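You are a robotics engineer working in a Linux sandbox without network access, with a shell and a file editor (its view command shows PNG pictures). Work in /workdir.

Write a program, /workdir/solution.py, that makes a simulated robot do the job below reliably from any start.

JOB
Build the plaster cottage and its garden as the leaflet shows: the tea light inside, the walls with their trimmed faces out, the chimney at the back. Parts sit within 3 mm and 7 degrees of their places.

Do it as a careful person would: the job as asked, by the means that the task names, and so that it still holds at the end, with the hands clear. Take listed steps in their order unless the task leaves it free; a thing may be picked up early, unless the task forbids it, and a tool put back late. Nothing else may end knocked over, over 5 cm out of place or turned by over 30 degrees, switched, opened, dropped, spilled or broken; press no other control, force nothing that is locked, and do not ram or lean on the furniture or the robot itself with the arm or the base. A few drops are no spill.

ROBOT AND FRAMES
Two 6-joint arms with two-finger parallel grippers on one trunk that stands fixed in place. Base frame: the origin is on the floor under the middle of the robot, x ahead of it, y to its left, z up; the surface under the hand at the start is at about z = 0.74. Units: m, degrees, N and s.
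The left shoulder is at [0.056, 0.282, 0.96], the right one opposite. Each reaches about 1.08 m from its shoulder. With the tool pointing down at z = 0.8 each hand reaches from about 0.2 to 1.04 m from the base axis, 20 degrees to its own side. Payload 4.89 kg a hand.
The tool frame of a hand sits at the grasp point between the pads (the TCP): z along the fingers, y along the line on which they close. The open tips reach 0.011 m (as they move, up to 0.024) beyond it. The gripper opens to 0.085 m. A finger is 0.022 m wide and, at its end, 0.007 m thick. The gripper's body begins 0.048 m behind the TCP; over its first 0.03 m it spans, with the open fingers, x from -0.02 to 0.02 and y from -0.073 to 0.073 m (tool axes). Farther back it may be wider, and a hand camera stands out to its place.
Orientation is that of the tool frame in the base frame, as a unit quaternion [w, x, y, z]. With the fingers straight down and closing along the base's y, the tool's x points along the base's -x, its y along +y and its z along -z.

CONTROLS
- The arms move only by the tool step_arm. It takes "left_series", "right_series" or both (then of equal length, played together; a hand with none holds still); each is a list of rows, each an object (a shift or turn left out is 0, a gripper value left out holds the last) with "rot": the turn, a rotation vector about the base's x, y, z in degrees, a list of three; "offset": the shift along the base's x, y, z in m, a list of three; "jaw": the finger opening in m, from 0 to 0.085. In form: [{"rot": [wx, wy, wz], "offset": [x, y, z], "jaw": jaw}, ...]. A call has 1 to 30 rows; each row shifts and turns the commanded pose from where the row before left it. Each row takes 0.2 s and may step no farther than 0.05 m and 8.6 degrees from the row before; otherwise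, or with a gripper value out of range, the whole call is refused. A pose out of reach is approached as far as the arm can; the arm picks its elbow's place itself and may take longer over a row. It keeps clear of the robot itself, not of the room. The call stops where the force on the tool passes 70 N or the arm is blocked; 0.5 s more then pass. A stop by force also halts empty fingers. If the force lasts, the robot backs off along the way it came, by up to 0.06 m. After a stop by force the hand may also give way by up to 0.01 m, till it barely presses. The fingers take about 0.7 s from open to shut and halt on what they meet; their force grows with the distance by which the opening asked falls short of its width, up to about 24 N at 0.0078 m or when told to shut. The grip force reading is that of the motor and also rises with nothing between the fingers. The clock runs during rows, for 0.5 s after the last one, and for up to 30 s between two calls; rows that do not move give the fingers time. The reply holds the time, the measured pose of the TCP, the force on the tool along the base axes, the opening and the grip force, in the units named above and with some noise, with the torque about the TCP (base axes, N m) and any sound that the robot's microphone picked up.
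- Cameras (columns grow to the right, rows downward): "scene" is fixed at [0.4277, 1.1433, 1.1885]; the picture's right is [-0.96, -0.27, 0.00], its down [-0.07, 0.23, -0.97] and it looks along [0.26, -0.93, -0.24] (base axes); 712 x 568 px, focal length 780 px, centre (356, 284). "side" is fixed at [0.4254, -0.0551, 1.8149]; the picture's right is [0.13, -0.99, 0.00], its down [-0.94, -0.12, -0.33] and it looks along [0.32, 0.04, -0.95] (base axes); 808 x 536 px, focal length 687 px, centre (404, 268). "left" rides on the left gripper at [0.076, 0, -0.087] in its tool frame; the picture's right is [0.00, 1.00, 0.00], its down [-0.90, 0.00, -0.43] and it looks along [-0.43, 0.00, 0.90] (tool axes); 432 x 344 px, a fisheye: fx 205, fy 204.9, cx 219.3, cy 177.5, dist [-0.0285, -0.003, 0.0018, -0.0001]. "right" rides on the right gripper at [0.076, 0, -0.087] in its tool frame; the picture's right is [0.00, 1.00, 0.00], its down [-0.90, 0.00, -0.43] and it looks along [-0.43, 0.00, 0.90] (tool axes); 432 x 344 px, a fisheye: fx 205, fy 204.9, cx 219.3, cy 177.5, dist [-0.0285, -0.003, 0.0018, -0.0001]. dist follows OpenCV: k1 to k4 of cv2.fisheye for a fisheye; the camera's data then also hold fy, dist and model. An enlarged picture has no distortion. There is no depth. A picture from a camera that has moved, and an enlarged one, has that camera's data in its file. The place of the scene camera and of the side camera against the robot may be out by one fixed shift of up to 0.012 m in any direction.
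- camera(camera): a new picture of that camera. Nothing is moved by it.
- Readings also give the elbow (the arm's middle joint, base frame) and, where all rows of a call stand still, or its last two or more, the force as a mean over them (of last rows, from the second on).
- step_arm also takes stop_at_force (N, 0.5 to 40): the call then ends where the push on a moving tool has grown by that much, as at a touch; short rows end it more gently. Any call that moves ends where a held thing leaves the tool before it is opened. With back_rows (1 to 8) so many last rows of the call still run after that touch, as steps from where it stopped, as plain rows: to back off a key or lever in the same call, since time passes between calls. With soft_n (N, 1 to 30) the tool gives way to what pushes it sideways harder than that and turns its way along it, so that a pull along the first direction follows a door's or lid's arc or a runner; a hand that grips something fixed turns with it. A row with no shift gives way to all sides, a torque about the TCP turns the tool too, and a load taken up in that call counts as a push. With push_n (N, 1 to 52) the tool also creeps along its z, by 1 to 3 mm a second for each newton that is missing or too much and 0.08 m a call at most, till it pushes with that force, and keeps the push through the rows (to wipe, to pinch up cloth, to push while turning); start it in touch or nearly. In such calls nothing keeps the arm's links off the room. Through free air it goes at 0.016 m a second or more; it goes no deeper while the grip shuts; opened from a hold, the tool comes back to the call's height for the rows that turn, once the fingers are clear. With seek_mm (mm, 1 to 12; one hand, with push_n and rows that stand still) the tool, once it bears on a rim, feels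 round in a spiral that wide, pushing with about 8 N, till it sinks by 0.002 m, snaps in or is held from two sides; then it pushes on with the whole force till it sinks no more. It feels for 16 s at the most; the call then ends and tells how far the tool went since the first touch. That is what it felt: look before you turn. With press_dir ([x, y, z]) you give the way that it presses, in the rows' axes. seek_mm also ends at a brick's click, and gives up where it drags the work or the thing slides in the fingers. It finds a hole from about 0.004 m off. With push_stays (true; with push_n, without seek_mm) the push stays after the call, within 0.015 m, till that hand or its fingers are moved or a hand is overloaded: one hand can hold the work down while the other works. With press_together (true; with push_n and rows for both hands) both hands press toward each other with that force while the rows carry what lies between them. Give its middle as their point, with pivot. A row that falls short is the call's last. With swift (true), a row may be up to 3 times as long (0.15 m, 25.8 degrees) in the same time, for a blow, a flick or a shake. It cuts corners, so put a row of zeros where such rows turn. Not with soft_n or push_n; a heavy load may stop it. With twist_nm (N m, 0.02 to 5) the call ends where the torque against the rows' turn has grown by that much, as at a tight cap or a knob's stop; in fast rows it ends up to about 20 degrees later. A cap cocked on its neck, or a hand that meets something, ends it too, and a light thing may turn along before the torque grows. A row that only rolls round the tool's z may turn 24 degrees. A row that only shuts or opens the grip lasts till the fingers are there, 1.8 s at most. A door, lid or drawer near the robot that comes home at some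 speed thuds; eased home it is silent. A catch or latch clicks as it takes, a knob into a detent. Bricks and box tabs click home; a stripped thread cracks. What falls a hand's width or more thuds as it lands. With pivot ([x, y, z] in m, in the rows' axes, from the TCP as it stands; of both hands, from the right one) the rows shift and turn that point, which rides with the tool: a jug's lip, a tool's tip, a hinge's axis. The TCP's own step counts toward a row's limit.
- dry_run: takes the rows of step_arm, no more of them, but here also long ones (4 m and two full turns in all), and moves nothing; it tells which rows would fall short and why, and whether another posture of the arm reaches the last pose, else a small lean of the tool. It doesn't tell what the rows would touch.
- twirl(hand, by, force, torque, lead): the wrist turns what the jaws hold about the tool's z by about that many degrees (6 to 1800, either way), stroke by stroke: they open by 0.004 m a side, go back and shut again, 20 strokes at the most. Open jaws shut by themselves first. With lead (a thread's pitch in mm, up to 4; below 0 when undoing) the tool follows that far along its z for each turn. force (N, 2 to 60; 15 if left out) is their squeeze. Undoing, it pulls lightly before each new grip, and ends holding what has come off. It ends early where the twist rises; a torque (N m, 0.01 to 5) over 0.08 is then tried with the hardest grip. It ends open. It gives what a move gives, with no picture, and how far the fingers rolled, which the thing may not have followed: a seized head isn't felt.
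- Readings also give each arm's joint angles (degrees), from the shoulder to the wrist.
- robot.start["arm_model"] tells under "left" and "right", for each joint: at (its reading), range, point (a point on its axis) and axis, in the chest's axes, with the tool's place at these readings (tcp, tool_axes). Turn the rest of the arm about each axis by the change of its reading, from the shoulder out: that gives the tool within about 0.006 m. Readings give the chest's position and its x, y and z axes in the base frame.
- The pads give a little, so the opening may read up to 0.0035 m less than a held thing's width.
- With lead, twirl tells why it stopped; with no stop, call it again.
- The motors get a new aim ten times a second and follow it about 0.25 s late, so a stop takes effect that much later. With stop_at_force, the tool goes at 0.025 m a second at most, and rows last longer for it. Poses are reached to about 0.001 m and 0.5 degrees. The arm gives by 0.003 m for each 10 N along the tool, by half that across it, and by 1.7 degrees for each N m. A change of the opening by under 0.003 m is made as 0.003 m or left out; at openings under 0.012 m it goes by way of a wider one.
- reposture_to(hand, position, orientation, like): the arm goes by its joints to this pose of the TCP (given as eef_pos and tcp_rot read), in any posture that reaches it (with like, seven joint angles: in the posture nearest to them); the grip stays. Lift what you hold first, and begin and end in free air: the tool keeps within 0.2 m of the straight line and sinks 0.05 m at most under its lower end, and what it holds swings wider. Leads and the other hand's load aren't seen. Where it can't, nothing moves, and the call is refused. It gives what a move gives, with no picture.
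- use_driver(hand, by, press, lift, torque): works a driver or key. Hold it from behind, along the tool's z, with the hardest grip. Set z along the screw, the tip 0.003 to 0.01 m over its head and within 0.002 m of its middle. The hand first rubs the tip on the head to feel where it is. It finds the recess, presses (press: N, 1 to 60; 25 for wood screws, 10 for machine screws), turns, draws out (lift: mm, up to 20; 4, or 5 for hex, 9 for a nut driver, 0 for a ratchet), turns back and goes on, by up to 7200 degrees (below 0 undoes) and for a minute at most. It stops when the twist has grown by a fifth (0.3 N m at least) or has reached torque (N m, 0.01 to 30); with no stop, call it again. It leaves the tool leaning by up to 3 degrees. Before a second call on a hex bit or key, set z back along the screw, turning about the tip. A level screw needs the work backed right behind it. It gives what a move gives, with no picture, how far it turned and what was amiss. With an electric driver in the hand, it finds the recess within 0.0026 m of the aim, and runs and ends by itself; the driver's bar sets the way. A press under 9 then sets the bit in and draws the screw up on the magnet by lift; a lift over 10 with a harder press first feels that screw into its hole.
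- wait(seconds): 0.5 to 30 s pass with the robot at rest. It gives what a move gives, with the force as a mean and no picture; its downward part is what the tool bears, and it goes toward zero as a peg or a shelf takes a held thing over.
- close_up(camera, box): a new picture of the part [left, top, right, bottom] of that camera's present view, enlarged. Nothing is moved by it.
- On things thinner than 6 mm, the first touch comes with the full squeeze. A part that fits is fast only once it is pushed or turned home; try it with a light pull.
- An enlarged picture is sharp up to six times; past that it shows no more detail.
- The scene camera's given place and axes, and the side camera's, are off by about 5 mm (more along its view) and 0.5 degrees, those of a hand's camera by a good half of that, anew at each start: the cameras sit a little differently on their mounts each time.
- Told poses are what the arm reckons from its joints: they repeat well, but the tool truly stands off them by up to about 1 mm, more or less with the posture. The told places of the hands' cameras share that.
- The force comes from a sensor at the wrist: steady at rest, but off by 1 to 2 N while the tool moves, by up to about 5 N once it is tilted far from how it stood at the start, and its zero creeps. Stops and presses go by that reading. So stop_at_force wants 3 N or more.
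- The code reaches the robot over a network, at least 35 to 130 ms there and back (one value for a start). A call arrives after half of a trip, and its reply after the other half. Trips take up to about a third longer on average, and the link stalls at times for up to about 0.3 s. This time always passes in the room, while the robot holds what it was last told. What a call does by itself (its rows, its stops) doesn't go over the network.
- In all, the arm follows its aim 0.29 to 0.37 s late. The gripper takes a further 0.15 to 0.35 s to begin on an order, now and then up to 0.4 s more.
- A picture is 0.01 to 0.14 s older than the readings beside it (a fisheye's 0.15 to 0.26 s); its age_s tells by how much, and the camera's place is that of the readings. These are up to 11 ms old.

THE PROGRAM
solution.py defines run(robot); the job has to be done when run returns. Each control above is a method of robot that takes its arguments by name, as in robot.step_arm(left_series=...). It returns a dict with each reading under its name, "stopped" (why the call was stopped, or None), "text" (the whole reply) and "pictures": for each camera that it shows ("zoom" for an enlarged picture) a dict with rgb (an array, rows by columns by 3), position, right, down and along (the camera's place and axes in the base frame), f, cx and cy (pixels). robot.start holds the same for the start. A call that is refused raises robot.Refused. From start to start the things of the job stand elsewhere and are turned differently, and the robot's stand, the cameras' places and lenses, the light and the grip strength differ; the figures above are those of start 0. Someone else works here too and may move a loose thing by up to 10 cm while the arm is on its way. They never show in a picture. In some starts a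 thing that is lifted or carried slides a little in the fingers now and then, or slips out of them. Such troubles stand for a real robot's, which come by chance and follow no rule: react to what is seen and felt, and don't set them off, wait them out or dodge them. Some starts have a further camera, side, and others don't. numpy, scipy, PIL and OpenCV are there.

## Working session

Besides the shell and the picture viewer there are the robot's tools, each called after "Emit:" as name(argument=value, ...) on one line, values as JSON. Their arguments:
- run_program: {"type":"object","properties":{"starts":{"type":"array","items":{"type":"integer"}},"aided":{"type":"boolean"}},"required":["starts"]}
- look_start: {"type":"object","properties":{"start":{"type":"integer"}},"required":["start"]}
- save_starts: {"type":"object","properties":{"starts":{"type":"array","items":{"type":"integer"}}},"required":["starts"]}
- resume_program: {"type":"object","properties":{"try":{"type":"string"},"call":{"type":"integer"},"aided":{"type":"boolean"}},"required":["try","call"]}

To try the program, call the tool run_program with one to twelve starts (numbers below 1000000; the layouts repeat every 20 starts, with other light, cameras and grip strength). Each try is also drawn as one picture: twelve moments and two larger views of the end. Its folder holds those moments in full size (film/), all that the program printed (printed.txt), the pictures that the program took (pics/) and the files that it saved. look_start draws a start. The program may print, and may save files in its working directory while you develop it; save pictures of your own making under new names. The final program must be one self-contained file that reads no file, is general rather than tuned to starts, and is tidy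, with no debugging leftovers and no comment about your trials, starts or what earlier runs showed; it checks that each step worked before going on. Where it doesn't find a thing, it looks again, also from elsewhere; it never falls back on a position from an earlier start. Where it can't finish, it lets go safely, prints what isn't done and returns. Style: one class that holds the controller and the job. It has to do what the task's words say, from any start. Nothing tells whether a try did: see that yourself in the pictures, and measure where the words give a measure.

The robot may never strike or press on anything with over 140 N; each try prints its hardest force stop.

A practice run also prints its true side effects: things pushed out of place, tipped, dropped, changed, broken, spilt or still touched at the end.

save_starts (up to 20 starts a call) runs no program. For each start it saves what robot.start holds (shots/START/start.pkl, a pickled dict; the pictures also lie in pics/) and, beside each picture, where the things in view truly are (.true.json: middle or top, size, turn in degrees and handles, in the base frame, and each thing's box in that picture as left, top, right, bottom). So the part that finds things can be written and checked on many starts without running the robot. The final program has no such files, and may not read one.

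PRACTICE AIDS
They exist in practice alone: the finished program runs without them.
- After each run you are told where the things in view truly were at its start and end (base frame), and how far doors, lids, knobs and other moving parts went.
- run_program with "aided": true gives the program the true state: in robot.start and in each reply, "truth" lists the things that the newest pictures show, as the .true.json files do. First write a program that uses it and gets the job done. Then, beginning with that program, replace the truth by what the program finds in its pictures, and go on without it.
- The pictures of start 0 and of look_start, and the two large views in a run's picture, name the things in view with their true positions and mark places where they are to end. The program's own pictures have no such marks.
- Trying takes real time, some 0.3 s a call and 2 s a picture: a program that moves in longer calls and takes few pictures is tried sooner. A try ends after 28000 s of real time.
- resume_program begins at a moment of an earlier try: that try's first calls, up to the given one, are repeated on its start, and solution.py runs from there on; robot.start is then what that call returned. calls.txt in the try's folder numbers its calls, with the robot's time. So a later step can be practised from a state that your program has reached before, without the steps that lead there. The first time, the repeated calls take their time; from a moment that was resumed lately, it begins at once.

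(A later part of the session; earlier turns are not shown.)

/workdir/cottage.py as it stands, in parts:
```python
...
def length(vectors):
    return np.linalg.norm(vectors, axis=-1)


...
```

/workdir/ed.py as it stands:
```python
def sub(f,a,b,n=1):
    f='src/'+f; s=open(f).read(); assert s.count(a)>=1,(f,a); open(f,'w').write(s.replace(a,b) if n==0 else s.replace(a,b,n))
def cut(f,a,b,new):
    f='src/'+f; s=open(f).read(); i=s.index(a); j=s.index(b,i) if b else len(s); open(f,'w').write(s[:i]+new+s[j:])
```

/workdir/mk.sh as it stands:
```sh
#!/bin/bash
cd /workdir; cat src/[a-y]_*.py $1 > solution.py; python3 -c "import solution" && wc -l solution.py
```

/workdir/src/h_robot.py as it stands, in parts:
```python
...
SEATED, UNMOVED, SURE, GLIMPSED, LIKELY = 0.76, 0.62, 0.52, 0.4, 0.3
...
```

```bash
cd /workdir && cat src/d_find.py
```

```text
# ---------------------------------------------------------------- finding things

# What gives each kind away: a colour, its height (mm) and the least and most area of its patch (mm squared).
CLUES = {"base": ("green", 16, 9000, 60000), "rack": ("wood", 25, 9000, 80000), "leaflet": ("red", 52, 600, 4000),
         "roof": ("red", 40, 3000, 22000), "tree": ("leaf", 42, 400, 2400), "toadstool": ("red", 30, 300, 1500),
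         "frog": ("lime", 8, 250, 1500), "light": ("amber", 26, 8, 250), "chimney": ("dark", 25, 30, 400)}
# The least turn after which a kind looks the same again; 0 for round ones.
PERIODS = {"light": 0, "tree": 0, "toadstool": 0, "chimney": 90 * DEG, "rack": 180 * DEG}
PANELS = ("door gable", "heart gable", "wall", "fence")
STANDING, LEANING = 5 * DEG, 19 * DEG
# The tilts (degrees, about its x) at which a kind lies on its side, and others at which it may come to rest.
PANEL_TILTS = ((90, -90), (0, 15, -15, 35, -35, 55, -55, 72, -72, 105, -105))
TILTS = {**dict.fromkeys(PANELS, PANEL_TILTS),
         "roof": ((), (0, 15, -15)), "chimney": ((85,), (0, 45, 180)), "light": ((90,), (0, 25)),
         "tree": ((93,), (0, 25, 70, 115)), "toadstool": ((76,), (0, 25, 50, 105, 180)),
         "frog": ((), (0,))}
# The slants (degrees, in its own plane) at which a panel may stick in a slot.
SLANTS = (0, 13, -13, 28, -28)


def period(kind):
    return PERIODS.get(kind, 360 * DEG)


def yaw_step(kind):
    return 30 * DEG if SHAPES[kind].radius < 0.1 else 15 * DEG


def patches(view, colour, height, least, most):
    """Where patches of the colour with a fitting area lie, taken to be at that height."""
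    mask = (colour_mask(view, colour) > 0.5).astype(np.uint8)
    _, _, figures, middles = cv2.connectedComponentsWithStats(mask)
    corners = on_level(view, middles[1:, None] + [(0, 0), (1, 0), (0, 1)], height)
    slant = np.abs(rays(view, middles[1:])[:, 2])
    areas = figures[1:, 4] * length(np.cross(corners[:, 1] - corners[:, 0], corners[:, 2] - corners[:, 0])) * slant
    return corners[(areas > least) & (areas < most) & (slant > 0.3), 0]


def scan(view, marks, anchor, point, yaws, reach):
    """For each yaw the upright pose with the best colours that has the shape's anchor near the point; best first."""
    frames = np.array([shifted(upright(0, 0, 0, yaw) @ pose(-anchor), point) for yaw in yaws])
    for scope in (reach, reach / 3):
        steps = np.linspace(-scope, scope, 7)
        offsets = box(steps, steps, [0])
        tried = np.repeat(frames[:, None], len(offsets), axis=1)
        tried[..., :3, 3] += offsets
        hits, seen = colour_tally(view, marks, tried.reshape(-1, 4, 4))
        scores = ((hits + 0.25) / (seen + 0.5)).mean(axis=0).reshape(len(frames), -1)
        weights = np.exp((scores - scores.max(axis=1, keepdims=True)) / 0.01)
        frames[:, :3, 3] += weights @ offsets / weights.sum(axis=1, keepdims=True)
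    best = scores.max(axis=1)
    return [frames[k] for k in np.argsort(-best) if best[k] > max(0.5, best.max() - 0.1)]


def rate(views, shape, found, blockers, unseen=0.6):
    """Adds to a fit its merit, from 0 to 1; unseen stands in for the colours where none of them faces a camera."""
    hits, seen = np.sum([colour_tally(view, shape.marks, [found.pose], blockers) for view in views], axis=0)
    scores = ((hits + 0.25) / (seen + 0.5))[seen >= 3] if seen.max() >= 3 else np.array([unseen])
    found.merit = found.share * (scores.mean() + scores.min()) / 2
    return found


def in_sight(views, shape, frame, blockers):
    """The share of a shape that is in the pictures and behind nothing."""
    return np.mean([unhidden(view, carry(frame, shape.points[::3]), blockers) for view in views])


def judge(view, kind, frame, shift, turn, blockers, rise=0.0):
    """Fits and rates a thing that may have slid and turned on its level, and may seem off that level by the rise."""
    spans = [shift, shift, rise, 0, 0, turn if period(kind) or tilt_of(frame) > STANDING else 0]
    return rate([view], SHAPES[kind], fit([view], SHAPES[kind], frame, spans, blockers), blockers)


def rough_poses(view, kind, table, riders, wanted):
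    """Poses on the table at which a thing of this kind would give the view's colours.

    riders are blockers that stand on the thing, in its axes; wanted tells where to consider it.
    """
    colour, height, least, most = CLUES[kind]
    shape = SHAPES[kind]
    anchor = np.array([0.125, 0.03, height * MM] if kind == "leaflet" else [0, 0, height * MM])
    yaws = np.arange(0, period(kind) or DEG, yaw_step(kind))
    marks = {name: rows[~hidden(UP / 2, rows[:, :3], riders)] for name, rows in shape.marks.items()
             if kind != "roof" or name == colour}
    points = filter(wanted, patches(view, colour, table + height * MM, least * MM ** 2, most * MM ** 2))
    return [frame for point in points
            for frame in scan(view, marks, anchor, point, yaws, min(shape.radius / 3, 0.045))[:8]]


def search(view, kind, frames, blockers, riders):
    """Fits from each of these rough poses; the best of a thing with riders are renewed, with those where they belong."""
    def fitted(frame):
        return judge(view, kind, frame, min(SHAPES[kind].radius / 5, 0.02), yaw_step(kind) * 0.7,
                     blockers + [(frame @ seat, *rest) for seat, *rest in riders])

    results = sorted(map(fitted, frames), key=lambda found: -found.share)
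    return [fitted(found.pose) for found in results[:8]] if riders else results


def rack_contents(view, frame, blockers):
    """The rack's pose, turned the right way round, and the kind and fit of the panel in each slot."""
    options = []
    for rack, gables in product((frame, frame @ upright(0, 0, 0, np.pi)), permutations(("door gable", "heart gable"))):
        kinds = (*gables, "wall", "wall", "fence", "fence")
        slots = [rack @ upright(x * MM, y * MM, FLOOR * MM) for _, x, y in RACK_SLOTS]
        panels = []
        for k, (kind, slot) in enumerate(zip(kinds, slots)):
            others = [(slots[j], SHAPES[kinds[j]].solid, 2 * MM) for j in range(len(slots)) if j != k]
            tries = [judge(view, kind, slot @ upright(0, 0, 0, yaw), 2 * MM, 2 * DEG, blockers + others)
                     for yaw in ((0,) if kind == "fence" else (0, np.pi))]
            panels.append((kind, max(tries, key=lambda found: found.merit)))
        options.append((sum(found.merit for _, found in panels), rack, panels))
    return max(options, key=lambda option: option[0])[1:]


def table_end(view, table):
    """The y of the straight dark step where the table ends on the right, or None."""
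    ys = np.arange(-0.45, -1.1, -0.003)
    points = box(np.linspace(0.66, 1.16, 40), ys, [table])
    brightness = np.log(read(view.rgb, project(view, points).reshape(40, -1, 2)).mean(axis=2) + 10)
    seen = unhidden(view, points, ()).reshape(40, -1)
    steps = np.median((brightness[:, :-4] - brightness[:, 4:]) * (seen[:, :-4] & seen[:, 4:]), axis=0)
    return ys[steps.argmax() + 2] if steps.max() > 0.06 else None


# ---------------------------------------------------------------- finding a part that has fallen

HUNT_RADIUS, HUNT_PIXEL, HUNT_BORDER, DIRECTIONS = 0.12, 1.2 * MM, 56, 8


def tipped(kind, tilt):
    """The pose of a part that rests on the origin, tilted by so many degrees."""
    frame = pose(turn=(tilt * DEG, 0, 0))
    return shifted(frame, -np.r_[carry(frame, SHAPES[kind].middle)[:2], carry(frame, SHAPES[kind].corners)[:, 2].min()])


def plumb_view(view, centre):
    """The view as a camera in the same place would take it straight down, framing the hunt round the centre."""
    half, offset = round(HUNT_RADIUS / HUNT_PIXEL) + HUNT_BORDER, (view.camera[:3, 3] - centre) / HUNT_PIXEL
    steps = np.arange(-half, half + 1) * HUNT_PIXEL
    rgb = read(view.rgb, project(view, centre + steps[:, None, None] * X + steps[None, :, None] * Y))
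    plumb = make_view({"rgb": rgb, "position": view.camera[:3, 3], "right": Y, "down": X, "along": -UP, "f": offset[2],
                       "cx": half + 0.5 + offset[1], "cy": half + 0.5 + offset[0]}, np.eye(4), 1)
    plumb.fingers = view.fingers
    return plumb


def edge_map(view, angle):
    """From 0 to 1, how near each pixel lies to an edge whose normal has this angle."""
    dx, dy = view.slopes
    across, along = length(dx * np.cos(angle) + dy * np.sin(angle)), length(dy * np.cos(angle) - dx * np.sin(angle))
    strength = np.maximum(across - 2 * view.grain, 0) / (across + 3 * view.grain) * (across > 2.5 * along)
    return cv2.GaussianBlur(cv2.dilate(strength, np.ones((3, 3))), (0, 0), 1.2)


def likely_poses(view, kind, centre, blockers, count=24):
    """Distinct poses round the centre, of any tilt, at which a part would give the view's edges and colours."""
    shape, view = SHAPES[kind], plumb_view(view, centre + UP * 0.02)
    pixels = np.dstack(np.meshgrid(*map(np.arange, view.size))).reshape(-1, 2)
    free = unhidden(view, on_level(view, pixels, centre[2] + 0.02), blockers).reshape(view.size)
    maps = [edge_map(view, k * np.pi / DIRECTIONS) for k in range(DIRECTIONS)]
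    maps += [colour_mask(view, colour) for colour in shape.marks]
    span = len(free) - 2 * HUNT_BORDER
    windows = sliding_window_view(np.float32(maps) * free, (span, span), axis=(1, 2))[..., ::2, ::2]

    def response(layers, pixels):
        columns, rows = np.clip(np.rint(pixels).astype(int) - span // 2, 0, 2 * HUNT_BORDER).T
        return windows[layers, rows, columns].mean(axis=0)

    tries = []
    for tilt in sum(TILTS[kind], ()):
        for yaw in np.arange(0, (2 * np.pi if tilt % 180 else period(kind)) or DEG, 5 * MM / shape.radius):
            frame = upright(*centre + UP * FLOOR * MM, yaw) @ tipped(kind, tilt)
            _, pixels, normals = visible_edges(view, shape, frame, ())
            every = slice(0, None, len(pixels) // 100 + 1)
            layers = np.rint(np.arctan2(normals[:, 1], normals[:, 0]) * DIRECTIONS / np.pi).astype(int) % DIRECTIONS
            scores = response(layers[every], pixels[every])
            for layer, marks in enumerate(shape.marks.values(), DIRECTIONS):
                points = carry(frame, marks[:, :3])
                facing = (unit(view.camera[:3, 3] - points) * (marks[:, 3:] @ frame[:3, :3].T)).sum(axis=1) > 0.3
                scores *= 0.5 + 0.5 * response(layer, project(view, points[facing][:30])) if facing.any() else 0.9
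            row, column = np.unravel_index(scores.argmax(), scores.shape)
            middle = carry(frame, shape.middle)
            found = on_level(view, project(view, middle) + 2 * np.array([column, row]) - span // 2, middle[2])
            tries.append((scores.max(), shifted(frame, found - middle)))
    chosen = []
    for _, frame in sorted(tries, key=lambda entry: -entry[0]):
        corners = carry(frame, shape.corners)
        apart = (length(corners - carry(other, shape.corners)).mean() > shape.radius / 5 for other in chosen)
        if len(chosen) < count and all(apart):
            chosen.append(frame)
    return chosen


def credence(kind, frame, props):
    """How likely a part is to rest so: most stand, and one that leans on none of the props can only lie flat."""
    if tilt_of(frame) < 2 * STANDING:
        return 1.0
    flat = any(abs(tilt_of(frame) - tilt * DEG) < 2 * STANDING for tilt in (*TILTS[kind][0], 180))
    return 0.9 if flat or clearance(carry(frame, SHAPES[kind].points), props, 0.01) < 5 * MM else 0.6


def hunt(views, kind, frames, blockers, props):
    """The best fit to all the views of a part that is free to shift and turn from any of these poses."""
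    shape, results = SHAPES[kind], []
    for frame in frames:
        middle = carry(frame, shape.middle)
        ray = unit(views[0].camera[:3, 3] - middle)
        along_ray = pose(middle, np.cross(UP, ray))
        frame = fit(views, shape, frame, [2 * MM, 2 * MM, 14 * MM, 0, 0, 0], blockers, along_ray).pose
        spans = [3 * MM] * 3 + [12 * DEG, 12 * DEG, 12 * DEG * bool(period(kind))]
        found = rate(views, shape, fit(views, shape, frame, spans, blockers, frame @ pose(shape.middle)), blockers, 0.2)
        seen = min(1.0, in_sight(views, shape, found.pose, blockers) / 0.7)
        found.merit *= found.share * seen * credence(kind, found.pose, props)
        results.append(found)
    return max(results, key=lambda found: found.merit)


def squared_up(kind, frame, table):
    """A fitted pose with its x made level where symmetry allows, and plumb on a known level where it nearly is."""
    if tilt_of(frame) > STANDING:
        turns = np.arange(0, 2 * np.pi, period(kind) or DEG / 2)
        return min((frame @ upright(0, 0, 0, turn) for turn in turns), key=lambda turned: -turned[2, 1])
    levels = table + np.array([0, PLATE, *(place[3] for place in PLACES.values() if place[0] == kind)]) * MM
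    level = levels[np.abs(levels - frame[2, 3]).argmin()]
    middle = carry(frame, SHAPES[kind].middle)
    height = level if abs(level - frame[2, 3]) < 3 * MM else frame[2, 3]
    return upright(*middle[:2], height, heading(frame)) @ pose(-SHAPES[kind].middle * (X + Y))
```

```bash
cd /workdir && cat src/i_look.py
```

```text
    # ------------------------------------------------------------ looking

    def picture(self, points=None):
        """A new view; enlarged to frame the points, if any are given."""
        name, lens = self.hand.name, self.hand.lens
        if points is None:
            picture = self.robot.camera(camera=name)["pictures"][name]
        else:
            lens.camera = self.tool() @ self.hand.seat @ self.hand.mount
            pixels = np.clip(project(lens, points), 0, lens.size)
            low, high = pixels.min(axis=0), pixels.max(axis=0)
            half = np.clip((high - low).max() / 2, 36, 140)
            middle = np.clip((low + high) / 2, half, lens.size - half)
            frame = np.rint(np.r_[middle - half, middle + half]).astype(int).tolist()
            picture = self.robot.close_up(camera=name, box=frame)["pictures"]["zoom"]
        view = make_view(picture, self.hand.mount, self.hand.balance)
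        view.tool = view.told @ invert(self.hand.seat)
        view.fingers = (view.tool, gripper(self.gap()).solid, 2 * MM)
        if self.load:
            self.settle(self.load.part, view.tool @ self.load.held)
        return view

    @staticmethod
    def bearing(name, point):
        out = point - SHOULDERS[name]
        return np.arctan2(out[1], out[0])

    def station(self, name, target, yaws, tilts, distances, thing=None):
        """The easiest pose from which a hand's camera is aimed at the target, with little of the thing hidden; or None.

        The yaws count from the arm's bearing. A loose panel is better seen by its face than edge on.
        """
        choices = product(self.bearing(name, target) + np.radians(yaws), np.radians(tilts), distances)
        tools = np.array([aimed_at(target, *choice) for choice in choices])
        costs = strain(name, tools)
        for k in np.flatnonzero(np.isfinite(costs)) if thing else ():
            eye = carry(tools[k], CAMERA_PLACE)
            costs[k] += 8 * hidden(eye, carry(thing.pose, thing.shape.points[::8]), self.blockers(thing)).mean()
            if thing.kind in PANELS and thing.support is None and abs(unit(eye - target) @ thing.pose[:3, 1]) < 0.35:
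                costs[k] += 5
        skin, obstacles = self.cargo() if self.load else gripper(WIDEST).skin, self.obstacles()
        for k in np.argsort(costs, kind="stable")[:np.isfinite(costs).sum()]:
            if room_for(name, tools[k], skin, obstacles) > 0.02:
                return tools[k]
        return None

    def visit(self, target, tilts, distances, thing=None):
        """Aims the camera at the target, with the other hand if this one can't; False if neither can."""
        for name in sorted(HANDS, key=lambda name: name != self.hand.name)[:1 if self.load else 2]:
            tool = self.station(name, target, (0, 25, -25, 50, -50, 80, -80), tilts, distances, thing)
            if tool is not None:
                self.use(name)
                if not self.load:
                    self.hand.opening = WIDEST
                self.travel(tool)
                return True
        return False

    def tour(self, target, points, stations):
        """Views of the points from those of the stations (yaws, tilts, distance) that the working hand can take."""
        views = []
        for yaws, tilts, distance in stations:
            tool = self.station(self.hand.name, target, yaws, tilts, (distance, distance + 0.04))
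            if tool is not None:
                self.travel(tool)
                views.append(self.picture(points))
        return views

    def calibrate(self, thing):
        """Finds how the working hand's camera truly sits, from several views of a thing; returns the last view."""
        target = carry(thing.pose, UP * PLATE * MM)
        square = wrap(heading(thing.pose) + np.pi / 2 - self.bearing(self.hand.name, target), np.pi) / DEG
        views = self.tour(target, carry(thing.pose, np.vstack([thing.shape.corners * 1.1, (0, 0, 0.1)])),
                          [((-80, -60), (16, 28), 0.24), ((0,), (16, 28), 0.38), ((80, 60), (16, 28), 0.24),
                           ((square, square / 2), (36, 44), 0.29)])
        mount, frame = calibrate(views, thing.shape, thing.pose, self.hand.mount, TABLE, self.blockers(thing))
        for view in views:
            view.camera = view.told @ mount
        checks = [fit([view], thing.shape, frame, [MM, MM, 0, 0, 0, DEG / 3], self.blockers(thing)) for view in views]
        if sum(found.share > 0.6 for found in checks) < 3:
            raise self.miss(thing)
        self.hand.mount, self.hand.calibrated = mount, True
        self.settle(thing, upright(*frame[:2, 3], TABLE, heading(frame)))
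        return views[-1]

    def unexplained(self, view, point, thing):
        """Whether a patch of colour at this point may be the thing, given the others that are known."""
        others = [other for other in self.things if other is not thing and self.known(other)]
        foot = np.array([[*point[:2], TABLE + 5 * MM]])
        return (0.4 < point[0] < 1.3 and self.wall < point[1] < 0.42
                and clearance(foot, [piece for other in others for piece in other.obstacles], 0.02) > 8 * MM
                and unhidden(view, point[None], [(other.pose, other.shape.solid, 0) for other in others])[0])

    def sighting(self, view, thing):
        """The best sign in the view of a lost thing that stands on the table, or None.

        Riders break up a thing's patch of colour, so it is then also sought all round where it was last seen.
        """
        riders = [(invert(thing.pose) @ other.pose, other.shape.solid, 4 * MM) for other in self.riders(thing)]
        frames = rough_poses(view, thing.kind, TABLE, riders, lambda point: self.unexplained(view, point, thing))
        if riders:
            frames += [shifted(thing.pose, offset) for offset in box(*[np.linspace(-0.09, 0.09, 7)] * 2, [0])]
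        results = search(view, thing.kind, frames, self.blockers(), riders)
        for found in results:
            seen = in_sight([view], thing.shape, found.pose, self.blockers())
            found.merit *= min(1.0, seen / (0.5 if thing.kind in FURNISHINGS else 0.95)) ** 2
            if thing is self.rack and thing.pose is not None and found.pose[:3, 0] @ thing.pose[:3, 0] < 0:
                found.pose = found.pose @ upright(0, 0, 0, np.pi)
        return max(results, key=lambda found: found.merit, default=None)

    def scout(self, point, things):
        """Looks down at a point for those of the things that are lost; returns the signs of them that aren't sure."""
        lost = [thing for thing in things if thing.lost]
        point = np.array([point[0], max(point[1], self.wall + 0.13), TABLE])
        if lost and not self.load:
            self.use("left" if point[1] > 0.1 else "right")
        if not lost or not self.visit(point, (8, 16, 24, 32, 40, 48), (0.45,)):
            return []
        views, signs = {}, []
        for thing in lost:
            wide = thing.kind in FURNISHINGS
            if wide not in views:
                views[wide] = self.picture(None if wide else post(oval(*point[:2], TILE_RADIUS), [TABLE + 0.02]))
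            found = self.sighting(views[wide], thing)
            if not found or found.merit <= LIKELY:
                continue
            if found.merit > SURE and (thing is self.leaflet or length(found.pose[:3, 3] - point) < 1.2 * TILE_RADIUS):
                self.settle(thing, found.pose)
            else:
                signs.append((found, thing, views[wide]))
        return signs

    def look_for(self, things):
        """Searches the table tile by tile, from where the things were last seen; each unsure sign gets its own look."""
        last_seen = [thing.pose[:2, 3] for thing in things if thing.lost and thing.pose is not None]
        doubtful = []
        for point in last_seen + sorted(TILES, key=lambda tile: length(tile - last_seen[0]) if last_seen else 0):
            for sign in self.scout(point, things):
                doubtful += [sign, *self.scout(sign[0].pose[:2, 3], [sign[1]])]
        for found, thing, view in sorted(doubtful, key=lambda sign: -sign[0].merit):
            if thing.lost and self.unexplained(view, carry(found.pose, thing.shape.middle), thing):
                self.settle(thing, found.pose)

    def locate(self, part, point):
        """The best fit of a lost part, however it may lie, to views of a point from three sides; None with no view."""
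        centre = np.array([point[0], max(point[1], self.wall + 0.1), TABLE])
        if not self.load:
            self.use("left" if centre[1] > 0.05 else "right")
        if not self.visit(centre, (8, 16, 24, 32, 40), (0.4,)):
            return None
        views = [self.picture(post(oval(*centre[:2], HUNT_RADIUS + part.shape.radius), [TABLE + 0.02]))]
        for thing in (self.base, self.rack):
            if length(thing.pose[:3, 3] - centre) < HUNT_RADIUS and not self.confirm(views[0], thing, 8 * MM, 8 * DEG):
                raise self.miss(thing)
        frames = likely_poses(views[0], part.kind, centre, self.blockers()) + [part.pose] * (part.pose is not None)
        views += self.tour(centre, post(oval(*centre[:2], HUNT_RADIUS + part.shape.radius / 2), [TABLE + 0.02]),
                           [((-80, -60, -40), (28, 36, 44), 0.3), ((80, 60, 40), (28, 36, 44), 0.3)])
        return hunt(views, part.kind, frames + self.snags(part, centre), self.blockers(), self.obstacles(part)[1:])

    def track_down(self, part):
        """Looks ever farther from where a part was last seen; a doubtful find counts only if there is no better."""
        last_seen = part.pose[:2, 3] if part.pose is not None else np.array(TILES[0])
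        grid = box(np.arange(0.6, 1.05, 0.2), np.arange(-0.65, 0.4, 0.2), [0])[:, :2]
        finds = []
        for point in [last_seen, *sorted(grid, key=lambda point: length(point - last_seen))]:
            found = self.locate(part, point)
            if found and found.merit > LIKELY:
                finds = [found]
                break
            if found and found.merit > LIKELY / 2:
                finds.append(found)
        if not finds:
            raise RuntimeError(f"the {part.kind} can't be found")
        best = max(finds, key=lambda found: found.merit / (0.5 + length(found.pose[:2, 3] - last_seen)))
        self.settle(part, squared_up(part.kind, best.pose, TABLE))
        part.hunted = True

    def find_wall(self):
        if self.visit(np.array([*TILES[0], TABLE]), (8, 16), (0.45,)):
            end = table_end(self.picture(), TABLE)
            if end is not None:
                self.wall = min(self.wall, end - 0.02)

    def survey(self):
        """Finds whatever is lost or not yet known, and calibrates each hand's camera once."""
        right, left = (self.hands[name] for name in HANDS)
        if not right.calibrated:
            self.use("right")
            self.find_wall()
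        self.look_for([self.base, self.rack] + [self.leaflet] * (not right.calibrated))
        if self.base.lost or self.rack.lost:
            raise RuntimeError("the base or the rack can't be found")
        if not left.calibrated and not any(thing.support is self.rack for thing in self.things):
            for _, x, y in RACK_SLOTS:
                self.add("door gable", self.rack.pose @ upright(x * MM, y * MM, FLOOR * MM), self.rack)
        if not right.calibrated:
            self.use("right")
            self.calibrate(self.base)
        self.look_for([thing for thing in self.things if thing.pose is None and thing is not self.leaflet])
        if not left.calibrated:
            self.use("left")
            view = self.calibrate(self.rack)
            self.things = [thing for thing in self.things if thing.support is not self.rack]
            frame, panels = rack_contents(view, self.rack.pose, self.blockers())
            self.settle(self.rack, frame)
            for kind, found in panels:
                self.add(kind, found.pose, self.rack)
                if found.merit < LIKELY:
                    self.miss(self.things[-1])
        for part in self.things:
            if part.lost and part is not self.leaflet:
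                self.track_down(part)

    def confirm(self, view, thing, shift, turn, least=None):
        """Renews a thing's pose from the view; False if too few of its edges are there.

        Where the least share of them is given, the colours count too. The base and the rack stand on the table, so
        they also show the camera's true height.
        """
        furnishing = thing.kind in FURNISHINGS
        found = judge(view, thing.kind, thing.pose, shift, turn, self.blockers(thing), 4 * MM * furnishing)
        there = (found.share > (least or (UNMOVED if furnishing else GLIMPSED)) and length(found.change[:2]) < 1.6 * shift
                 and (found.merit > LIKELY or not least))
        if there:
            view.camera = shifted(view.camera, -UP * found.change[2])
            self.settle(thing, shifted(found.pose, -UP * found.change[2]))
        return there

    def inspect(self, part, tilts, least=SURE):
        """Renews a part's pose from close by, and that of the base or rack that it stands on."""
        lost, play = part, (2.5 * MM, 4 * DEG) if part.support else (8 * MM, 8 * DEG)
        for tilts in (tilts, FROM_ELSEWHERE):
            middle = carry(part.pose, part.shape.middle)
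            if self.visit(middle, tilts, np.array([0.16, 0.2, 0.25]) + part.shape.radius, part):
                reach = part.shape.radius + (0.05 if part.support else 0.015)
                view = self.picture(middle + box(*[(-reach * 0.7, reach * 0.7)] * 3))
                lost = part.support if part.support and not self.confirm(view, part.support, 8 * MM, 3 * DEG) else part
                if lost is part and self.confirm(view, part, *play, least):
                    return
        raise self.miss(lost)
```

```bash
cd /workdir && python3 - <<'E'
from ed import *
sub('d_find.py','"""Fits from each of these rough poses; the best of a thing with riders are renewed, with those where they belong."""','"""Fits from each of these rough poses; with riders the best are fitted anew, since these move along."""')
sub('i_look.py','''        there = (found.share > (least or (UNMOVED if furnishing else GLIMPSED)) and length(found.change[:2]) < 1.6 * shift
                 and (found.merit > LIKELY or not least))
''','''        enough = found.share > (least or (UNMOVED if furnishing else GLIMPSED))
        there = enough and length(found.change[:2]) < 1.6 * shift and (found.merit > LIKELY or not least)
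''')
E
cp -r src src_bak9; awk 'length>120 {print FILENAME": "FNR": "length}' src/*.py; ./mk.sh; cat src/h_robot.py
```

```text
1966 solution.py


# ---------------------------------------------------------------- the controller and the job

TABLE, TABLE_TINT = 0.74, np.array([0.93, 1.0, 1.05])
NEAREST_WALL = -0.55
TRAVEL_LEVEL = 0.125
PARKS = {"right": (0.36, -0.33, 1.05), "left": (0.33, 0.48, 1.05)}
TILES = [(0.93, -0.28), (0.93, -0.5), (0.93, -0.72), (0.67, -0.72), (0.67, -0.5), (0.67, -0.28),
         (0.67, -0.05), (0.93, -0.05), (0.93, 0.18), (0.67, 0.18)]
TILE_RADIUS = 0.175
FROM_ABOVE, FROM_ASIDE, FROM_ELSEWHERE = (16, 26, 36, 46), (36, 44), (4, 22, 30, 42)
KIT = ("leaflet", "base", "rack", "roof", "tree", "tree", "toadstool", "frog", "light", "chimney")
FURNISHINGS = ("leaflet", "base", "rack")
SEATED, UNMOVED, SURE, GLIMPSED, LIKELY = 0.76, 0.62, 0.52, 0.4, 0.3
TOUCH, DRIFT_GAIN = 4.0, 0.25
TRIAL_LEANS = [(0, 0), (0.12, 0.12), (-0.12, -0.12), (-0.12, 0.12), (0.12, -0.12)]
# Plaster cracks in a hard grip, so the jaws are asked for little less than a part's width, and least for a thin part.
SQUEEZE, THIN_SQUEEZE, SLIP = 3.5 * MM, 2.6 * MM, 1.4 * MM
THIN, APPROACH = 12 * MM, 22 * MM
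# A part would turn between the pads in a grip weaker than this, so the jaws are then asked to close further.
FIRM_GRIP, NARROWEST = 12.0, 2 * MM
NUDGES = MM * np.array([(0, 0), (2, 0), (-2, 0), (0, 1.3), (0, -1.3), (1.2, 0.7), (-1.2, -0.7), (1.2, -0.7),
                        (-1.2, 0.7), (0, 0), (4, 0), (-4, 0)])
# Parts that no seat centres are held to this share of the allowed misfit, a little more with each move.
UNGUIDED = {"frog": 0.68, "roof": 0.55}
MOVES, ATTEMPTS, ROUNDS = 6, 7, 3


class CottageBuilder:
    """The controller and the job. A step that doesn't work out raises RuntimeError, and its part is begun afresh."""

    def __init__(self, robot):
        self.robot, self.readings = robot, robot.start
        self.setbacks = (RuntimeError, ValueError, robot.Refused)
        self.hands = {}
        for name in HANDS:
            lens, tool = make_view(robot.start["pictures"][name], np.eye(4), 1), self.tool(name)
            self.hands[name] = Record(name=name, aim=tool, opening=WIDEST, lens=lens, seat=invert(tool) @ lens.told,
                                      mount=np.eye(4), calibrated=False,
                                      balance=colour_balance(lens, TABLE, TABLE_TINT))
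        self.hand = None
        self.load = None
        self.lifts = 0
        self.things = []
        self.table = Record(pose=upright(0, 0, TABLE), place=None, front=np.inf)
        for kind in KIT:
            self.add(kind)
        self.leaflet, self.base, self.rack = self.things[:3]
        self.wall = min(NEAREST_WALL, posture("right", self.tool("right")).links[:, 1].min() - LINK_RADIUS - 0.025)

    # ------------------------------------------------------------ what is known of the things

    def add(self, kind, frame=None, support=None):
        thing = Record(kind=kind, shape=SHAPES[kind], pose=None, support=support, place=None, lost=True, hunted=False,
                       failed=[], obstacles=[])
        self.things.append(thing)
        if frame is not None:
            self.settle(thing, frame)

    def settle(self, thing, frame):
        """Notes a thing's pose; what stands on it goes with it."""
        for other in self.things:
            if other.support is thing:
                self.settle(other, frame @ invert(thing.pose) @ other.pose)
        if thing.pose is None:
            self.table.front = min(self.table.front, carry(frame, thing.shape.corners)[:, 0].min())
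        touchable = UP * 2 * MM * (thing.kind == "base")
        thing.pose, thing.lost = frame, False
        thing.obstacles = [make_obstacle(carry(frame, piece) - touchable) for piece in thing.shape.pieces]

    def miss(self, thing):
        """Notes that a thing has to be found again, and returns the setback that this is."""
        thing.lost, thing.support, thing.place, thing.obstacles = True, None, None, []
        return RuntimeError(f"the {thing.kind} isn't where it was")

    def known(self, thing):
        """Whether the poses of a thing and of all that bears it are sure."""
        return not thing.lost and (thing.support is None or self.known(thing.support))

    def riders(self, thing):
        """All that stands on a thing, directly or not."""
        return [rider for other in self.things if other.support is thing for rider in (other, *self.riders(other))]

    def obstacles(self, but=None):
        room = [box((0, 2), (-2, 2), [TABLE]), box((-1, 2), (-2, self.wall), [3])]
        standing = [thing for thing in self.things if thing is not but]
        if self.load:
            held = self.load.part
            standing = [thing for thing in standing if thing is not held and thing.support is not held]
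        return [make_obstacle(piece) for piece in room] + [piece for thing in standing for piece in thing.obstacles]

    def blockers(self, but=None):
        """What may hide a thing: all the others whose poses are sure."""
        return [(thing.pose, thing.shape.solid, (12 if thing is self.leaflet else 1.5) * MM) for thing in self.things
                if thing is not but and self.known(thing)]

    # ------------------------------------------------------------ moving

    def tool(self, name=None):
        name = name or self.hand.name
        w, x, y, z = self.readings[name + "_tcp_rot"]
        return pose(self.readings[name + "_eef_pos"], Rotation.from_quat([x, y, z, w]).as_rotvec())

    def gap(self):
        return self.readings[self.hand.name + "_gripper_width"]

    def step(self, rows, **options):
        self.readings = self.robot.step_arm(**{self.hand.name + "_series": rows}, **options)

    def play(self, tools, **options):
        """Sends one row for each pose; False if the robot stopped on the way."""
        rows = [{"offset": (end - start)[:3, 3].tolist(), "rot": (turn_between(start, end) / DEG).tolist(),
                 "jaw": self.hand.opening} for start, end in zip([self.hand.aim, *tools], tools)]
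        self.hand.aim = tools[-1]
        for first in range(0, len(rows), ROWS_A_CALL):
            self.step(rows[first:first + ROWS_A_CALL], **options)
            if self.readings["stopped"]:
                self.hand.aim = self.tool()
                return False
        return True

    def near(self, goal):
        return length((goal - self.tool())[:3, 3]) < 2 * MM and length(turn_between(self.tool(), goal)) < DEG

    def go(self, *stops, step=ROW_SHIFT):
        """Moves through free air by way of these poses and comes to rest at the last."""
        for _ in range(3):
            tools = [self.hand.aim]
            for stop in stops:
                tools += between(self.hand.name, tools[-1], stop, step)
            if not self.play(tools[1:] + [stops[-1]]):
                raise RuntimeError("the arm was " + self.readings["stopped"])
            for _ in range(4):
                if self.near(stops[-1]):
                    self.hand.aim = blend(self.hand.aim, self.tool(), DRIFT_GAIN)
                    return
                self.readings = self.robot.wait(seconds=0.5)
            self.hand.aim, stops = self.tool(), stops[-1:]
        raise RuntimeError("the arm fell short")

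    def line_up(self, goal, point):
        """Puts a point that rides with the tool closely over where the goal has it.

        The joints move in small jumps, so slightly different leans about that point are tried.
        """
        for k, lean in enumerate(TRIAL_LEANS):
            self.go(goal @ pose(point) @ pose(turn=(*np.radians(lean), 0)) @ pose(-point), step=0.01)
            if length((carry(self.tool(), point) - carry(goal, point))[:2]) < (0.35 + 0.07 * k) * MM:
                break

    def feel(self, offset, step):
        """Moves slowly by the offset; False if something is met on the way."""
        start, way = self.hand.aim, unit(offset)
        free = self.play(between(self.hand.name, start, shifted(start, offset), step), stop_at_force=TOUCH)
        if not free:
            self.hand.aim = shifted(start, way * (way @ (self.tool() - start)[:3, 3]))
        return free

    def set_fingers(self, opening):
        self.hand.opening = opening
        self.play([self.hand.aim])

    def cargo(self):
        """Points on the hand and on what it holds, in the tool's axes."""
        if self.load is None:
            return gripper(self.hand.opening).skin
        shape = self.load.part.shape
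        points = carry(self.load.held, np.vstack([shape.corners, shape.points]))
        return np.vstack([gripper(self.load.grip.width).skin, points])

    def aloft(self, tool, level=TRAVEL_LEVEL):
        """The pose, raised till the hand and its load are at that level over the table, and within reach."""
        lowest = carry(tool, self.cargo())[:, 2].min()
        return within_reach(self.hand.name, shifted(tool, UP * max(0.0, TABLE + level - lowest)))

    def above(self, tool, least):
        """The nearest pose over this one, at least so much higher, where the hand and its load are well clear."""
        skin = self.cargo() if self.load else np.vstack([self.cargo(), gripper(WIDEST).skin])
        obstacles = self.obstacles()
        for lift in np.arange(least, 0.16, 0.01):
            raised = within_reach(self.hand.name, shifted(tool, way_up(tool) * lift), LEAST_SPARE)
            if clearance(carry(raised, skin), obstacles, 0.02) > 0.011:
                break
        return raised

    def berth(self, tool):
        """The pose, or one a little to its side from which the load passes its neighbours better going up or down."""
        points, obstacles = carry(tool, self.cargo()), self.obstacles()
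        offsets = np.vstack([np.zeros(3), post(oval(0, 0, 7 * MM, count=8), [0])])
        best = max(offsets, key=lambda offset: clearance(points + offset, obstacles, 6 * MM) - 0.3 * length(offset))
        return within_reach(self.hand.name, shifted(tool, best), LEAST_SPARE)

    def rise(self):
        """Lifts the hand, and its load, clear of all that is near."""
        lifted = shifted(self.hand.aim, way_up(self.hand.aim) * 0.014)
        stops = [within_reach(self.hand.name, lifted, LEAST_SPARE)]
        if self.load and not np.allclose(self.berth(lifted), stops[0]):
            stops.append(self.berth(lifted))
        self.go(*stops, self.above(stops[-1], 0.008), step=0.014)

    def travel(self, goal):
        """Moves to a pose in free air, over the top of everything unless it is close by."""
        name, start, skin, obstacles = self.hand.name, self.hand.aim, self.cargo(), self.obstacles()
        levels = (0, TRAVEL_LEVEL, 0.18, 0.24, 0.3)[int(length((goal - start)[:2, 3]) > 0.08):]
        wanted = min(0.02, room_for(name, [start, goal], skin, obstacles) - 2 * MM)
        for share, inward, level in product((1, 0.4), (0, 0.12), levels):
            first, last = self.aloft(start, level), self.aloft(goal, level)
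            drawn = [shifted(tool, unit(-tool[:3, 3] * [1, 1, 0]) * inward) for tool in (first, last) if inward]
            stops = [start, first, *drawn, last, goal]
            stops = [start] + [stop for before, stop in zip(stops, stops[1:]) if not np.allclose(before, stop)]
            tools = np.array([start] + [tool for pair in zip(stops, stops[1:]) for tool in between(name, *pair, 0.015)])
            reachable = posture(name, tools).spare.min() > LEAST_SPARE / 2
            if reachable and room_for(name, tools, skin, obstacles) >= wanted * share:
                return self.go(*stops[1:] or [goal])
        raise RuntimeError("no clear way for the hand")

    def park(self):
        self.hand.opening = WIDEST
        self.travel(shifted(pointing_down(), PARKS[self.hand.name]))

    def use(self, name):
        """Makes this the working hand, with the other one out of its way."""
        if self.hand is None:
            self.hand = self.hands[HANDS[1 - HANDS.index(name)]]
        if self.hand.name != name:
            self.park()
            self.hand = self.hands[name]
```

```bash
cd /workdir && cat src/j_job.py
```

```text
    # ------------------------------------------------------------ where parts can go

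    def placed(self, name):
        return next((thing for thing in self.things if thing.place == name), None)

    def spot(self, name):
        """A place of the leaflet, as a seat on what bears it."""
        kind, x, y, z, yaw = PLACES[name]
        if kind == "chimney":
            return make_spot(self.placed("roof"), upright(0, PEG * MM, RIDGE_TOP * MM), kind, name)
        outward = pose((0, -0.4 * MM * kind.endswith("gable"), 0))
        return make_spot(self.base, upright(x * MM, y * MM, z * MM, yaw * DEG) @ outward, kind, name)

    def free_slots(self, part):
        """The empty slots of the rack, and for a gable those of the base, that would take a panel either way round."""
        slots = [(self.rack, x, y) for size, x, y in RACK_SLOTS if part.kind.endswith(size)]
        if part.kind.endswith("gable"):
            slots += [(self.base, x, y) for kind, x, y, _, _ in PLACES.values() if kind.endswith("gable")]
        others = [thing.pose[:3, 3] for thing in self.things if thing is not part and thing.support]
        spots = [make_spot(support, upright(x * MM, y * MM, FLOOR * MM, yaw), "panel")
                 for support, x, y in slots for yaw in (0, np.pi)]
        return [spot for spot in spots
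                if all(length(other - (spot.support.pose @ spot.seat)[:3, 3]) > 0.02 for other in others)]

    def snags(self, part, point):
        """Poses in which a part may be stuck in the seats near a point; a panel may stand aslant on a slot's rim."""
        seats = [self.base.pose @ upright(x * MM, y * MM, z * MM, yaw * DEG)
                 for kind, x, y, z, yaw in PLACES.values() if kind == part.kind]
        seats += [spot.support.pose @ spot.seat for spot in self.free_slots(part)]
        middle, slants = part.shape.middle, SLANTS if part.kind in PANELS else [0]
        return [seat @ pose(middle + UP * max(4, abs(slant) / 2) * MM, Y * slant * DEG) @ pose(-middle)
                for seat in seats if length((seat[:3, 3] - point)[:2]) < 0.06 for slant in slants]

    def rests(self, part, tilts=(0,)):
        """Spots of free table where a part can be set down at these tilts."""
        obstacles, radius = self.obstacles(part)[1:], part.shape.radius
        grid = box(np.arange(self.table.front + radius + 0.01, 0.96, 0.025), np.arange(-0.55, 0.25, 0.025),
                   [TABLE + 5 * MM])
        rooms = np.array([clearance(point[None], obstacles, radius + 0.06) - radius for point in grid])
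        chosen = []
        for k in np.argsort(length(grid[:, :2] - (0.68, -0.15)) - 5 * rooms):
            if rooms[k] > 0.01 and len(chosen) < 6 and all(length(grid[k] - point) > 0.1 for point in chosen):
                chosen.append(grid[k])
        return [make_spot(self.table, upright(x, y, 0, yaw) @ tipped(part.kind, tilt), "table") for x, y, _ in chosen
                for tilt in tilts for yaw in np.arange(0, (2 * np.pi if tilt else period(part.kind)) or DEG, 30 * DEG)]

    def scene(self, part):
        return Record(kind=part.kind, obstacles=self.obstacles(part), hand=self.hand.name, failed=part.failed, known={})

    def plan(self, parts, spot):
        """The easiest of the parts to bring to the spot, and its next move; a fallen one is first stood up."""
        options = []
        for part in parts:
            if tilt_of(part.pose) < LEANING:
                goals, rests = [spot], self.free_slots(part) or self.rests(part)
            else:
                goals, rests = self.rests(part), self.rests(part, TILTS[part.kind][0])
            move = goals and first_move(self.scene(part), part.pose, goals, rests)
            if move:
                options.append((part, move))
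            elif part.hunted:
                self.miss(part)
        if not options:
            raise RuntimeError(f"no {parts[0].kind} can be reached")
        return min(options, key=lambda option: option[1].cost)

    # ------------------------------------------------------------ moving one part

    def holds(self):
        """Whether something keeps the fingers from the opening asked."""
        return self.gap() > self.hand.opening + SLIP

    def take(self, part, grip):
        """Grips a part and lifts it clear."""
        tool = part.pose @ grip.tool
        self.hand.opening = grip.opening
        self.travel(self.above(tool, 0.02))
        view = self.picture(carry(part.pose, part.shape.corners * 1.5))
        found = judge(view, part.kind, part.pose, 3 * MM, 3 * DEG, self.blockers(part))
        if found.count and found.share < GLIMPSED:
            raise self.miss(part)
        part.failed.append(grip)
        if not self.feel((tool - self.hand.aim)[:3, 3] + way_up(tool) * 4 * MM, 4 * MM):
            raise self.miss(part)
        self.go(tool)
        slack = (invert(self.tool()) @ tool)[:3, 3] * [1, 0, 1]
        self.set_fingers(grip.width - (THIN_SQUEEZE if grip.width < THIN else SQUEEZE))
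        if not self.holds() or self.gap() > grip.width + 2 * MM:
            self.set_fingers(grip.opening)
            raise self.miss(part)
        if self.readings[self.hand.name + "_grip_force"] < FIRM_GRIP:
            self.set_fingers(NARROWEST if grip.width < THIN else self.hand.opening - SQUEEZE)
        part.support, part.place, part.hunted, part.failed = None, None, False, []
        held = shifted(invert(grip.tool), slack)
        self.load = Record(part=part, grip=grip, gripped=held, held=held)
        self.lifts += 1
        self.rise()

    def in_hand(self, view):
        """The part's pose in the tool's axes as the view shows it; as last known where the view can't tell."""
        load, shape = self.load, self.load.part.shape
        if load.grip.width < THIN:
            pads = view.tool @ pose((0, 0, tip_reach(load.grip.width) - 8 * MM))
            pads[:3, 0], pads[:3, 2] = np.cross(way_up(pads), pads[:3, 1]), -way_up(pads)
            found = fit_edge_on(view, shape, view.tool @ load.gripped, pads)
            if found.change[1] < MM and abs(found.change[2]) < 5.5 * DEG:
                found.pose = view.tool @ load.gripped
        else:
            found = fit([view], shape, view.tool @ load.gripped, [0, 0, 9 * MM, 0, 0, 0])
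        return invert(view.tool) @ found.pose if found.share > 0.5 else load.held

    def sight(self, move, shift):
        """Renews, from one picture, how far the part has slid between the pads and where its seat is."""
        load, support = self.load, move.spot.support
        goal = support.pose @ move.seat
        view = self.picture(np.vstack([carry(self.tool() @ load.held, load.part.shape.corners * 1.2),
                                       post(oval(*goal[:2, 3], load.part.shape.radius + 0.04), [goal[2, 3]])]))
        if not self.holds():
            raise RuntimeError(f"the {load.part.kind} slipped")
        load.held = self.in_hand(view)
        self.settle(load.part, view.tool @ load.held)
        if support is not self.table and not self.confirm(view, support, shift, shift / 0.15):
            raise self.miss(support)

    def seek(self, width):
        """Feels round for the hole in a spiral, with a light push."""
        self.step([{"jaw": self.hand.opening}] * 3, push_n=7, seek_mm=width, press_dir=[0, 0, -1])
        self.hand.aim = self.tool()

    def leeway(self):
        """How far past its seat to feel for it, given that the part may have slid less than it seems."""
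        return 6 * MM + length((self.load.held - self.load.gripped)[:3, 3])

    def narrows(self, move):
        """How far over its seat the held part first comes close to the seat's rim or to a neighbour."""
        points, obstacles = carry(move.spot.support.pose @ move.seat, self.load.part.shape.points), self.obstacles()
        heights = np.arange(0.1, move.spot.entry + 4 * MM, -2 * MM)
        tight = (height for height in heights if clearance(points + UP * height, obstacles, 0.01) < 3.5 * MM)
        return next(tight, move.spot.entry)

    def put(self, move):
        """Carries the held part to its seat, feels it home and lets go."""
        spot, part, start = move.spot, self.load.part, self.narrows(move) + APPROACH

        def over(height, nudge=(0, 0)):
            return shifted(spot.support.pose @ move.seat @ pose((*nudge, 0)), UP * height) @ invert(self.load.held)

        def short():
            return (self.tool() - over(0))[2, 3]

        self.travel(self.above(self.aloft(over(start)), 0))
        self.sight(move, 8 * MM)
        hover = self.berth(over(start))
        self.go(self.above(hover, 0.01), hover, step=0.03)
        rim = 0.0
        for touches, nudge in enumerate(NUDGES):
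            self.sight(move, 3 * MM)
            before = spot.support.pose
            self.line_up(over(start, nudge), self.load.held[:3, 3])
            touched = not self.feel(-UP * (start + self.leeway()), 1.4 * MM)
            if not self.holds():
                raise RuntimeError(f"the {part.kind} slipped")
            if touched and short() < spot.entry + 0.012:
                rim = max(rim, self.tool()[2, 3])
                if spot.seek and touches >= spot.touches and short() > 3.5 * MM:
                    self.seek(spot.seek)
                if abs(short()) < spot.home or rim - self.tool()[2, 3] > spot.entry - 2.5 * MM:
                    break
            self.go(shifted(self.hand.aim, UP * (start - short())), step=0.006)
        else:
            if spot.support is self.base:
                self.miss(self.base)
            raise RuntimeError(f"the {part.kind} doesn't go into its place")
        if spot.support.place:
            self.sight(move, 5 * MM)
            self.go(shifted(self.hand.aim, (before - spot.support.pose)[:3, 3]), step=MM)
            self.settle(spot.support, before)
        self.let_go(spot.support.pose @ move.seat, None if spot.support is self.table else spot.support)

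    def let_go(self, frame, support=None):
        load, self.load = self.load, None
        self.set_fingers(load.grip.opening)
        load.part.support = support
        self.settle(load.part, frame)
        self.rise()

    def recover(self):
        """Frees the hand after a setback: a dropped part is noted as lost, a held one is set down on the table."""
        self.readings = self.robot.wait(seconds=1)
        self.hand.aim = self.tool()
        if self.load and not self.holds() and self.hand.opening > THIN + SQUEEZE:
            self.set_fingers(self.hand.opening - SQUEEZE)
        if self.load and not self.holds():
            self.settle(self.load.part, self.tool() @ self.load.held)
            self.miss(self.load.part)
            self.load = None
        self.rise()
        if self.load:
            self.survey()
            part, grip = self.load.part, self.load.grip
            rests = self.rests(part, (0, *TILTS[part.kind][0]))
            start = shifted(pointing_down(), PARKS[self.hand.name]) @ invert(grip.tool)
            move = rests and best_move(self.scene(part), start, rests, np.inf, [grip], [self.hand.name])
            if not move:
                raise RuntimeError(f"there is no room to set the {part.kind} down")
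            self.put(move)

    # ------------------------------------------------------------ the whole job

    def misfit(self, part, spot):
        """How far a part is from its seat, as a share of what is allowed."""
        off = invert(spot.support.pose @ spot.seat) @ part.pose
        turn = wrap(heading(off), period(part.kind)) if period(part.kind) else 0.0
        return max(length(off[:3, 3]) / (3 * MM), np.hypot(turn, tilt_of(off)) / (7 * DEG))

    def fill(self, name):
        """Moves a part, by as many steps as it takes, till it is seen to sit in one place of the leaflet.

        A seat that guides its part can only leave it too high, which shows from aside; the frog is seen from above.
        """
        spot = self.spot(name)
        parts = [part for part in self.things if part.kind == PLACES[name][0] and part.place in (None, name)]
        for part in parts:
            part.place = None
        for moves in range(MOVES):
            part = min(parts, key=lambda part: self.misfit(part, spot))
            if self.misfit(part, spot) < 2:
                part.support = spot.support
                least = SURE if part.hunted or part.kind in ("fence", "roof") else SEATED
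                self.inspect(part, FROM_ABOVE if part.kind == "frog" else FROM_ASIDE, least)
                allowed = 1 if self.riders(part) else min(1, UNGUIDED.get(part.kind, 1) + 0.05 * moves)
                if self.misfit(part, spot) < allowed:
                    part.place = name
                    return
            in_the_way = length((spot.support.pose @ spot.seat - part.pose)[:3, 3]) < part.shape.radius
            part, move = self.plan([part] if in_the_way else parts, spot)
            self.use(move.hand)
            before = part.pose
            self.inspect(part, FROM_ABOVE)
            if length((part.pose - before)[:3, 3]) < 5 * MM and length(turn_between(before, part.pose)) < 4 * DEG:
                self.use(move.hand)
                self.take(part, move.grip)
                self.put(move)
        raise RuntimeError("it doesn't come to its place")

    def persist(self, name):
        """Fills a place, starting afresh after each setback; False if that doesn't help."""
        for attempt in range(ATTEMPTS):
            try:
                if attempt:
                    self.recover()
                self.survey()
                for earlier in takewhile(lambda other: other != name, PLACES):
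                    if not self.placed(earlier):
                        self.fill(earlier)
                self.fill(name)
                return True
            except self.setbacks as setback:
                print(f"{name}: {setback}")
        return False

    def finish(self, names):
        """Fills these places in their order, then goes over them again till no part has had to be moved."""
        for _ in range(ROUNDS):
            lifts = self.lifts
            if not all(self.persist(name) for name in names):
                return False
            if self.lifts == lifts:
                break
        return True

    def withdraw(self):
        """Lowers anything still held till it bears, lets go and parks the hand."""
        try:
            self.readings = self.robot.wait(seconds=0.5)
            self.hand.aim = self.tool()
            if self.load:
                self.feel(UP * (TABLE - carry(self.tool(), self.cargo())[:, 2].min()), 3 * MM)
                self.let_go(self.tool() @ self.load.held)
            self.rise()
            self.park()
        except self.setbacks as setback:
            print(f"parking: {setback}")

    def build(self):
        """Follows the leaflet; the walls are checked before the roof hides them."""
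        names = list(PLACES)
        roof = names.index("roof")
        if self.persist(names[0]) and self.finish(names[1:roof]):
            self.finish(names[roof:])
        self.withdraw()
        missing = [name for name in names if not self.placed(name)]
        print("Not done: " + ", ".join(missing) if missing else "The cottage and its garden are built.")


def run(robot):
    CottageBuilder(robot).build()
```

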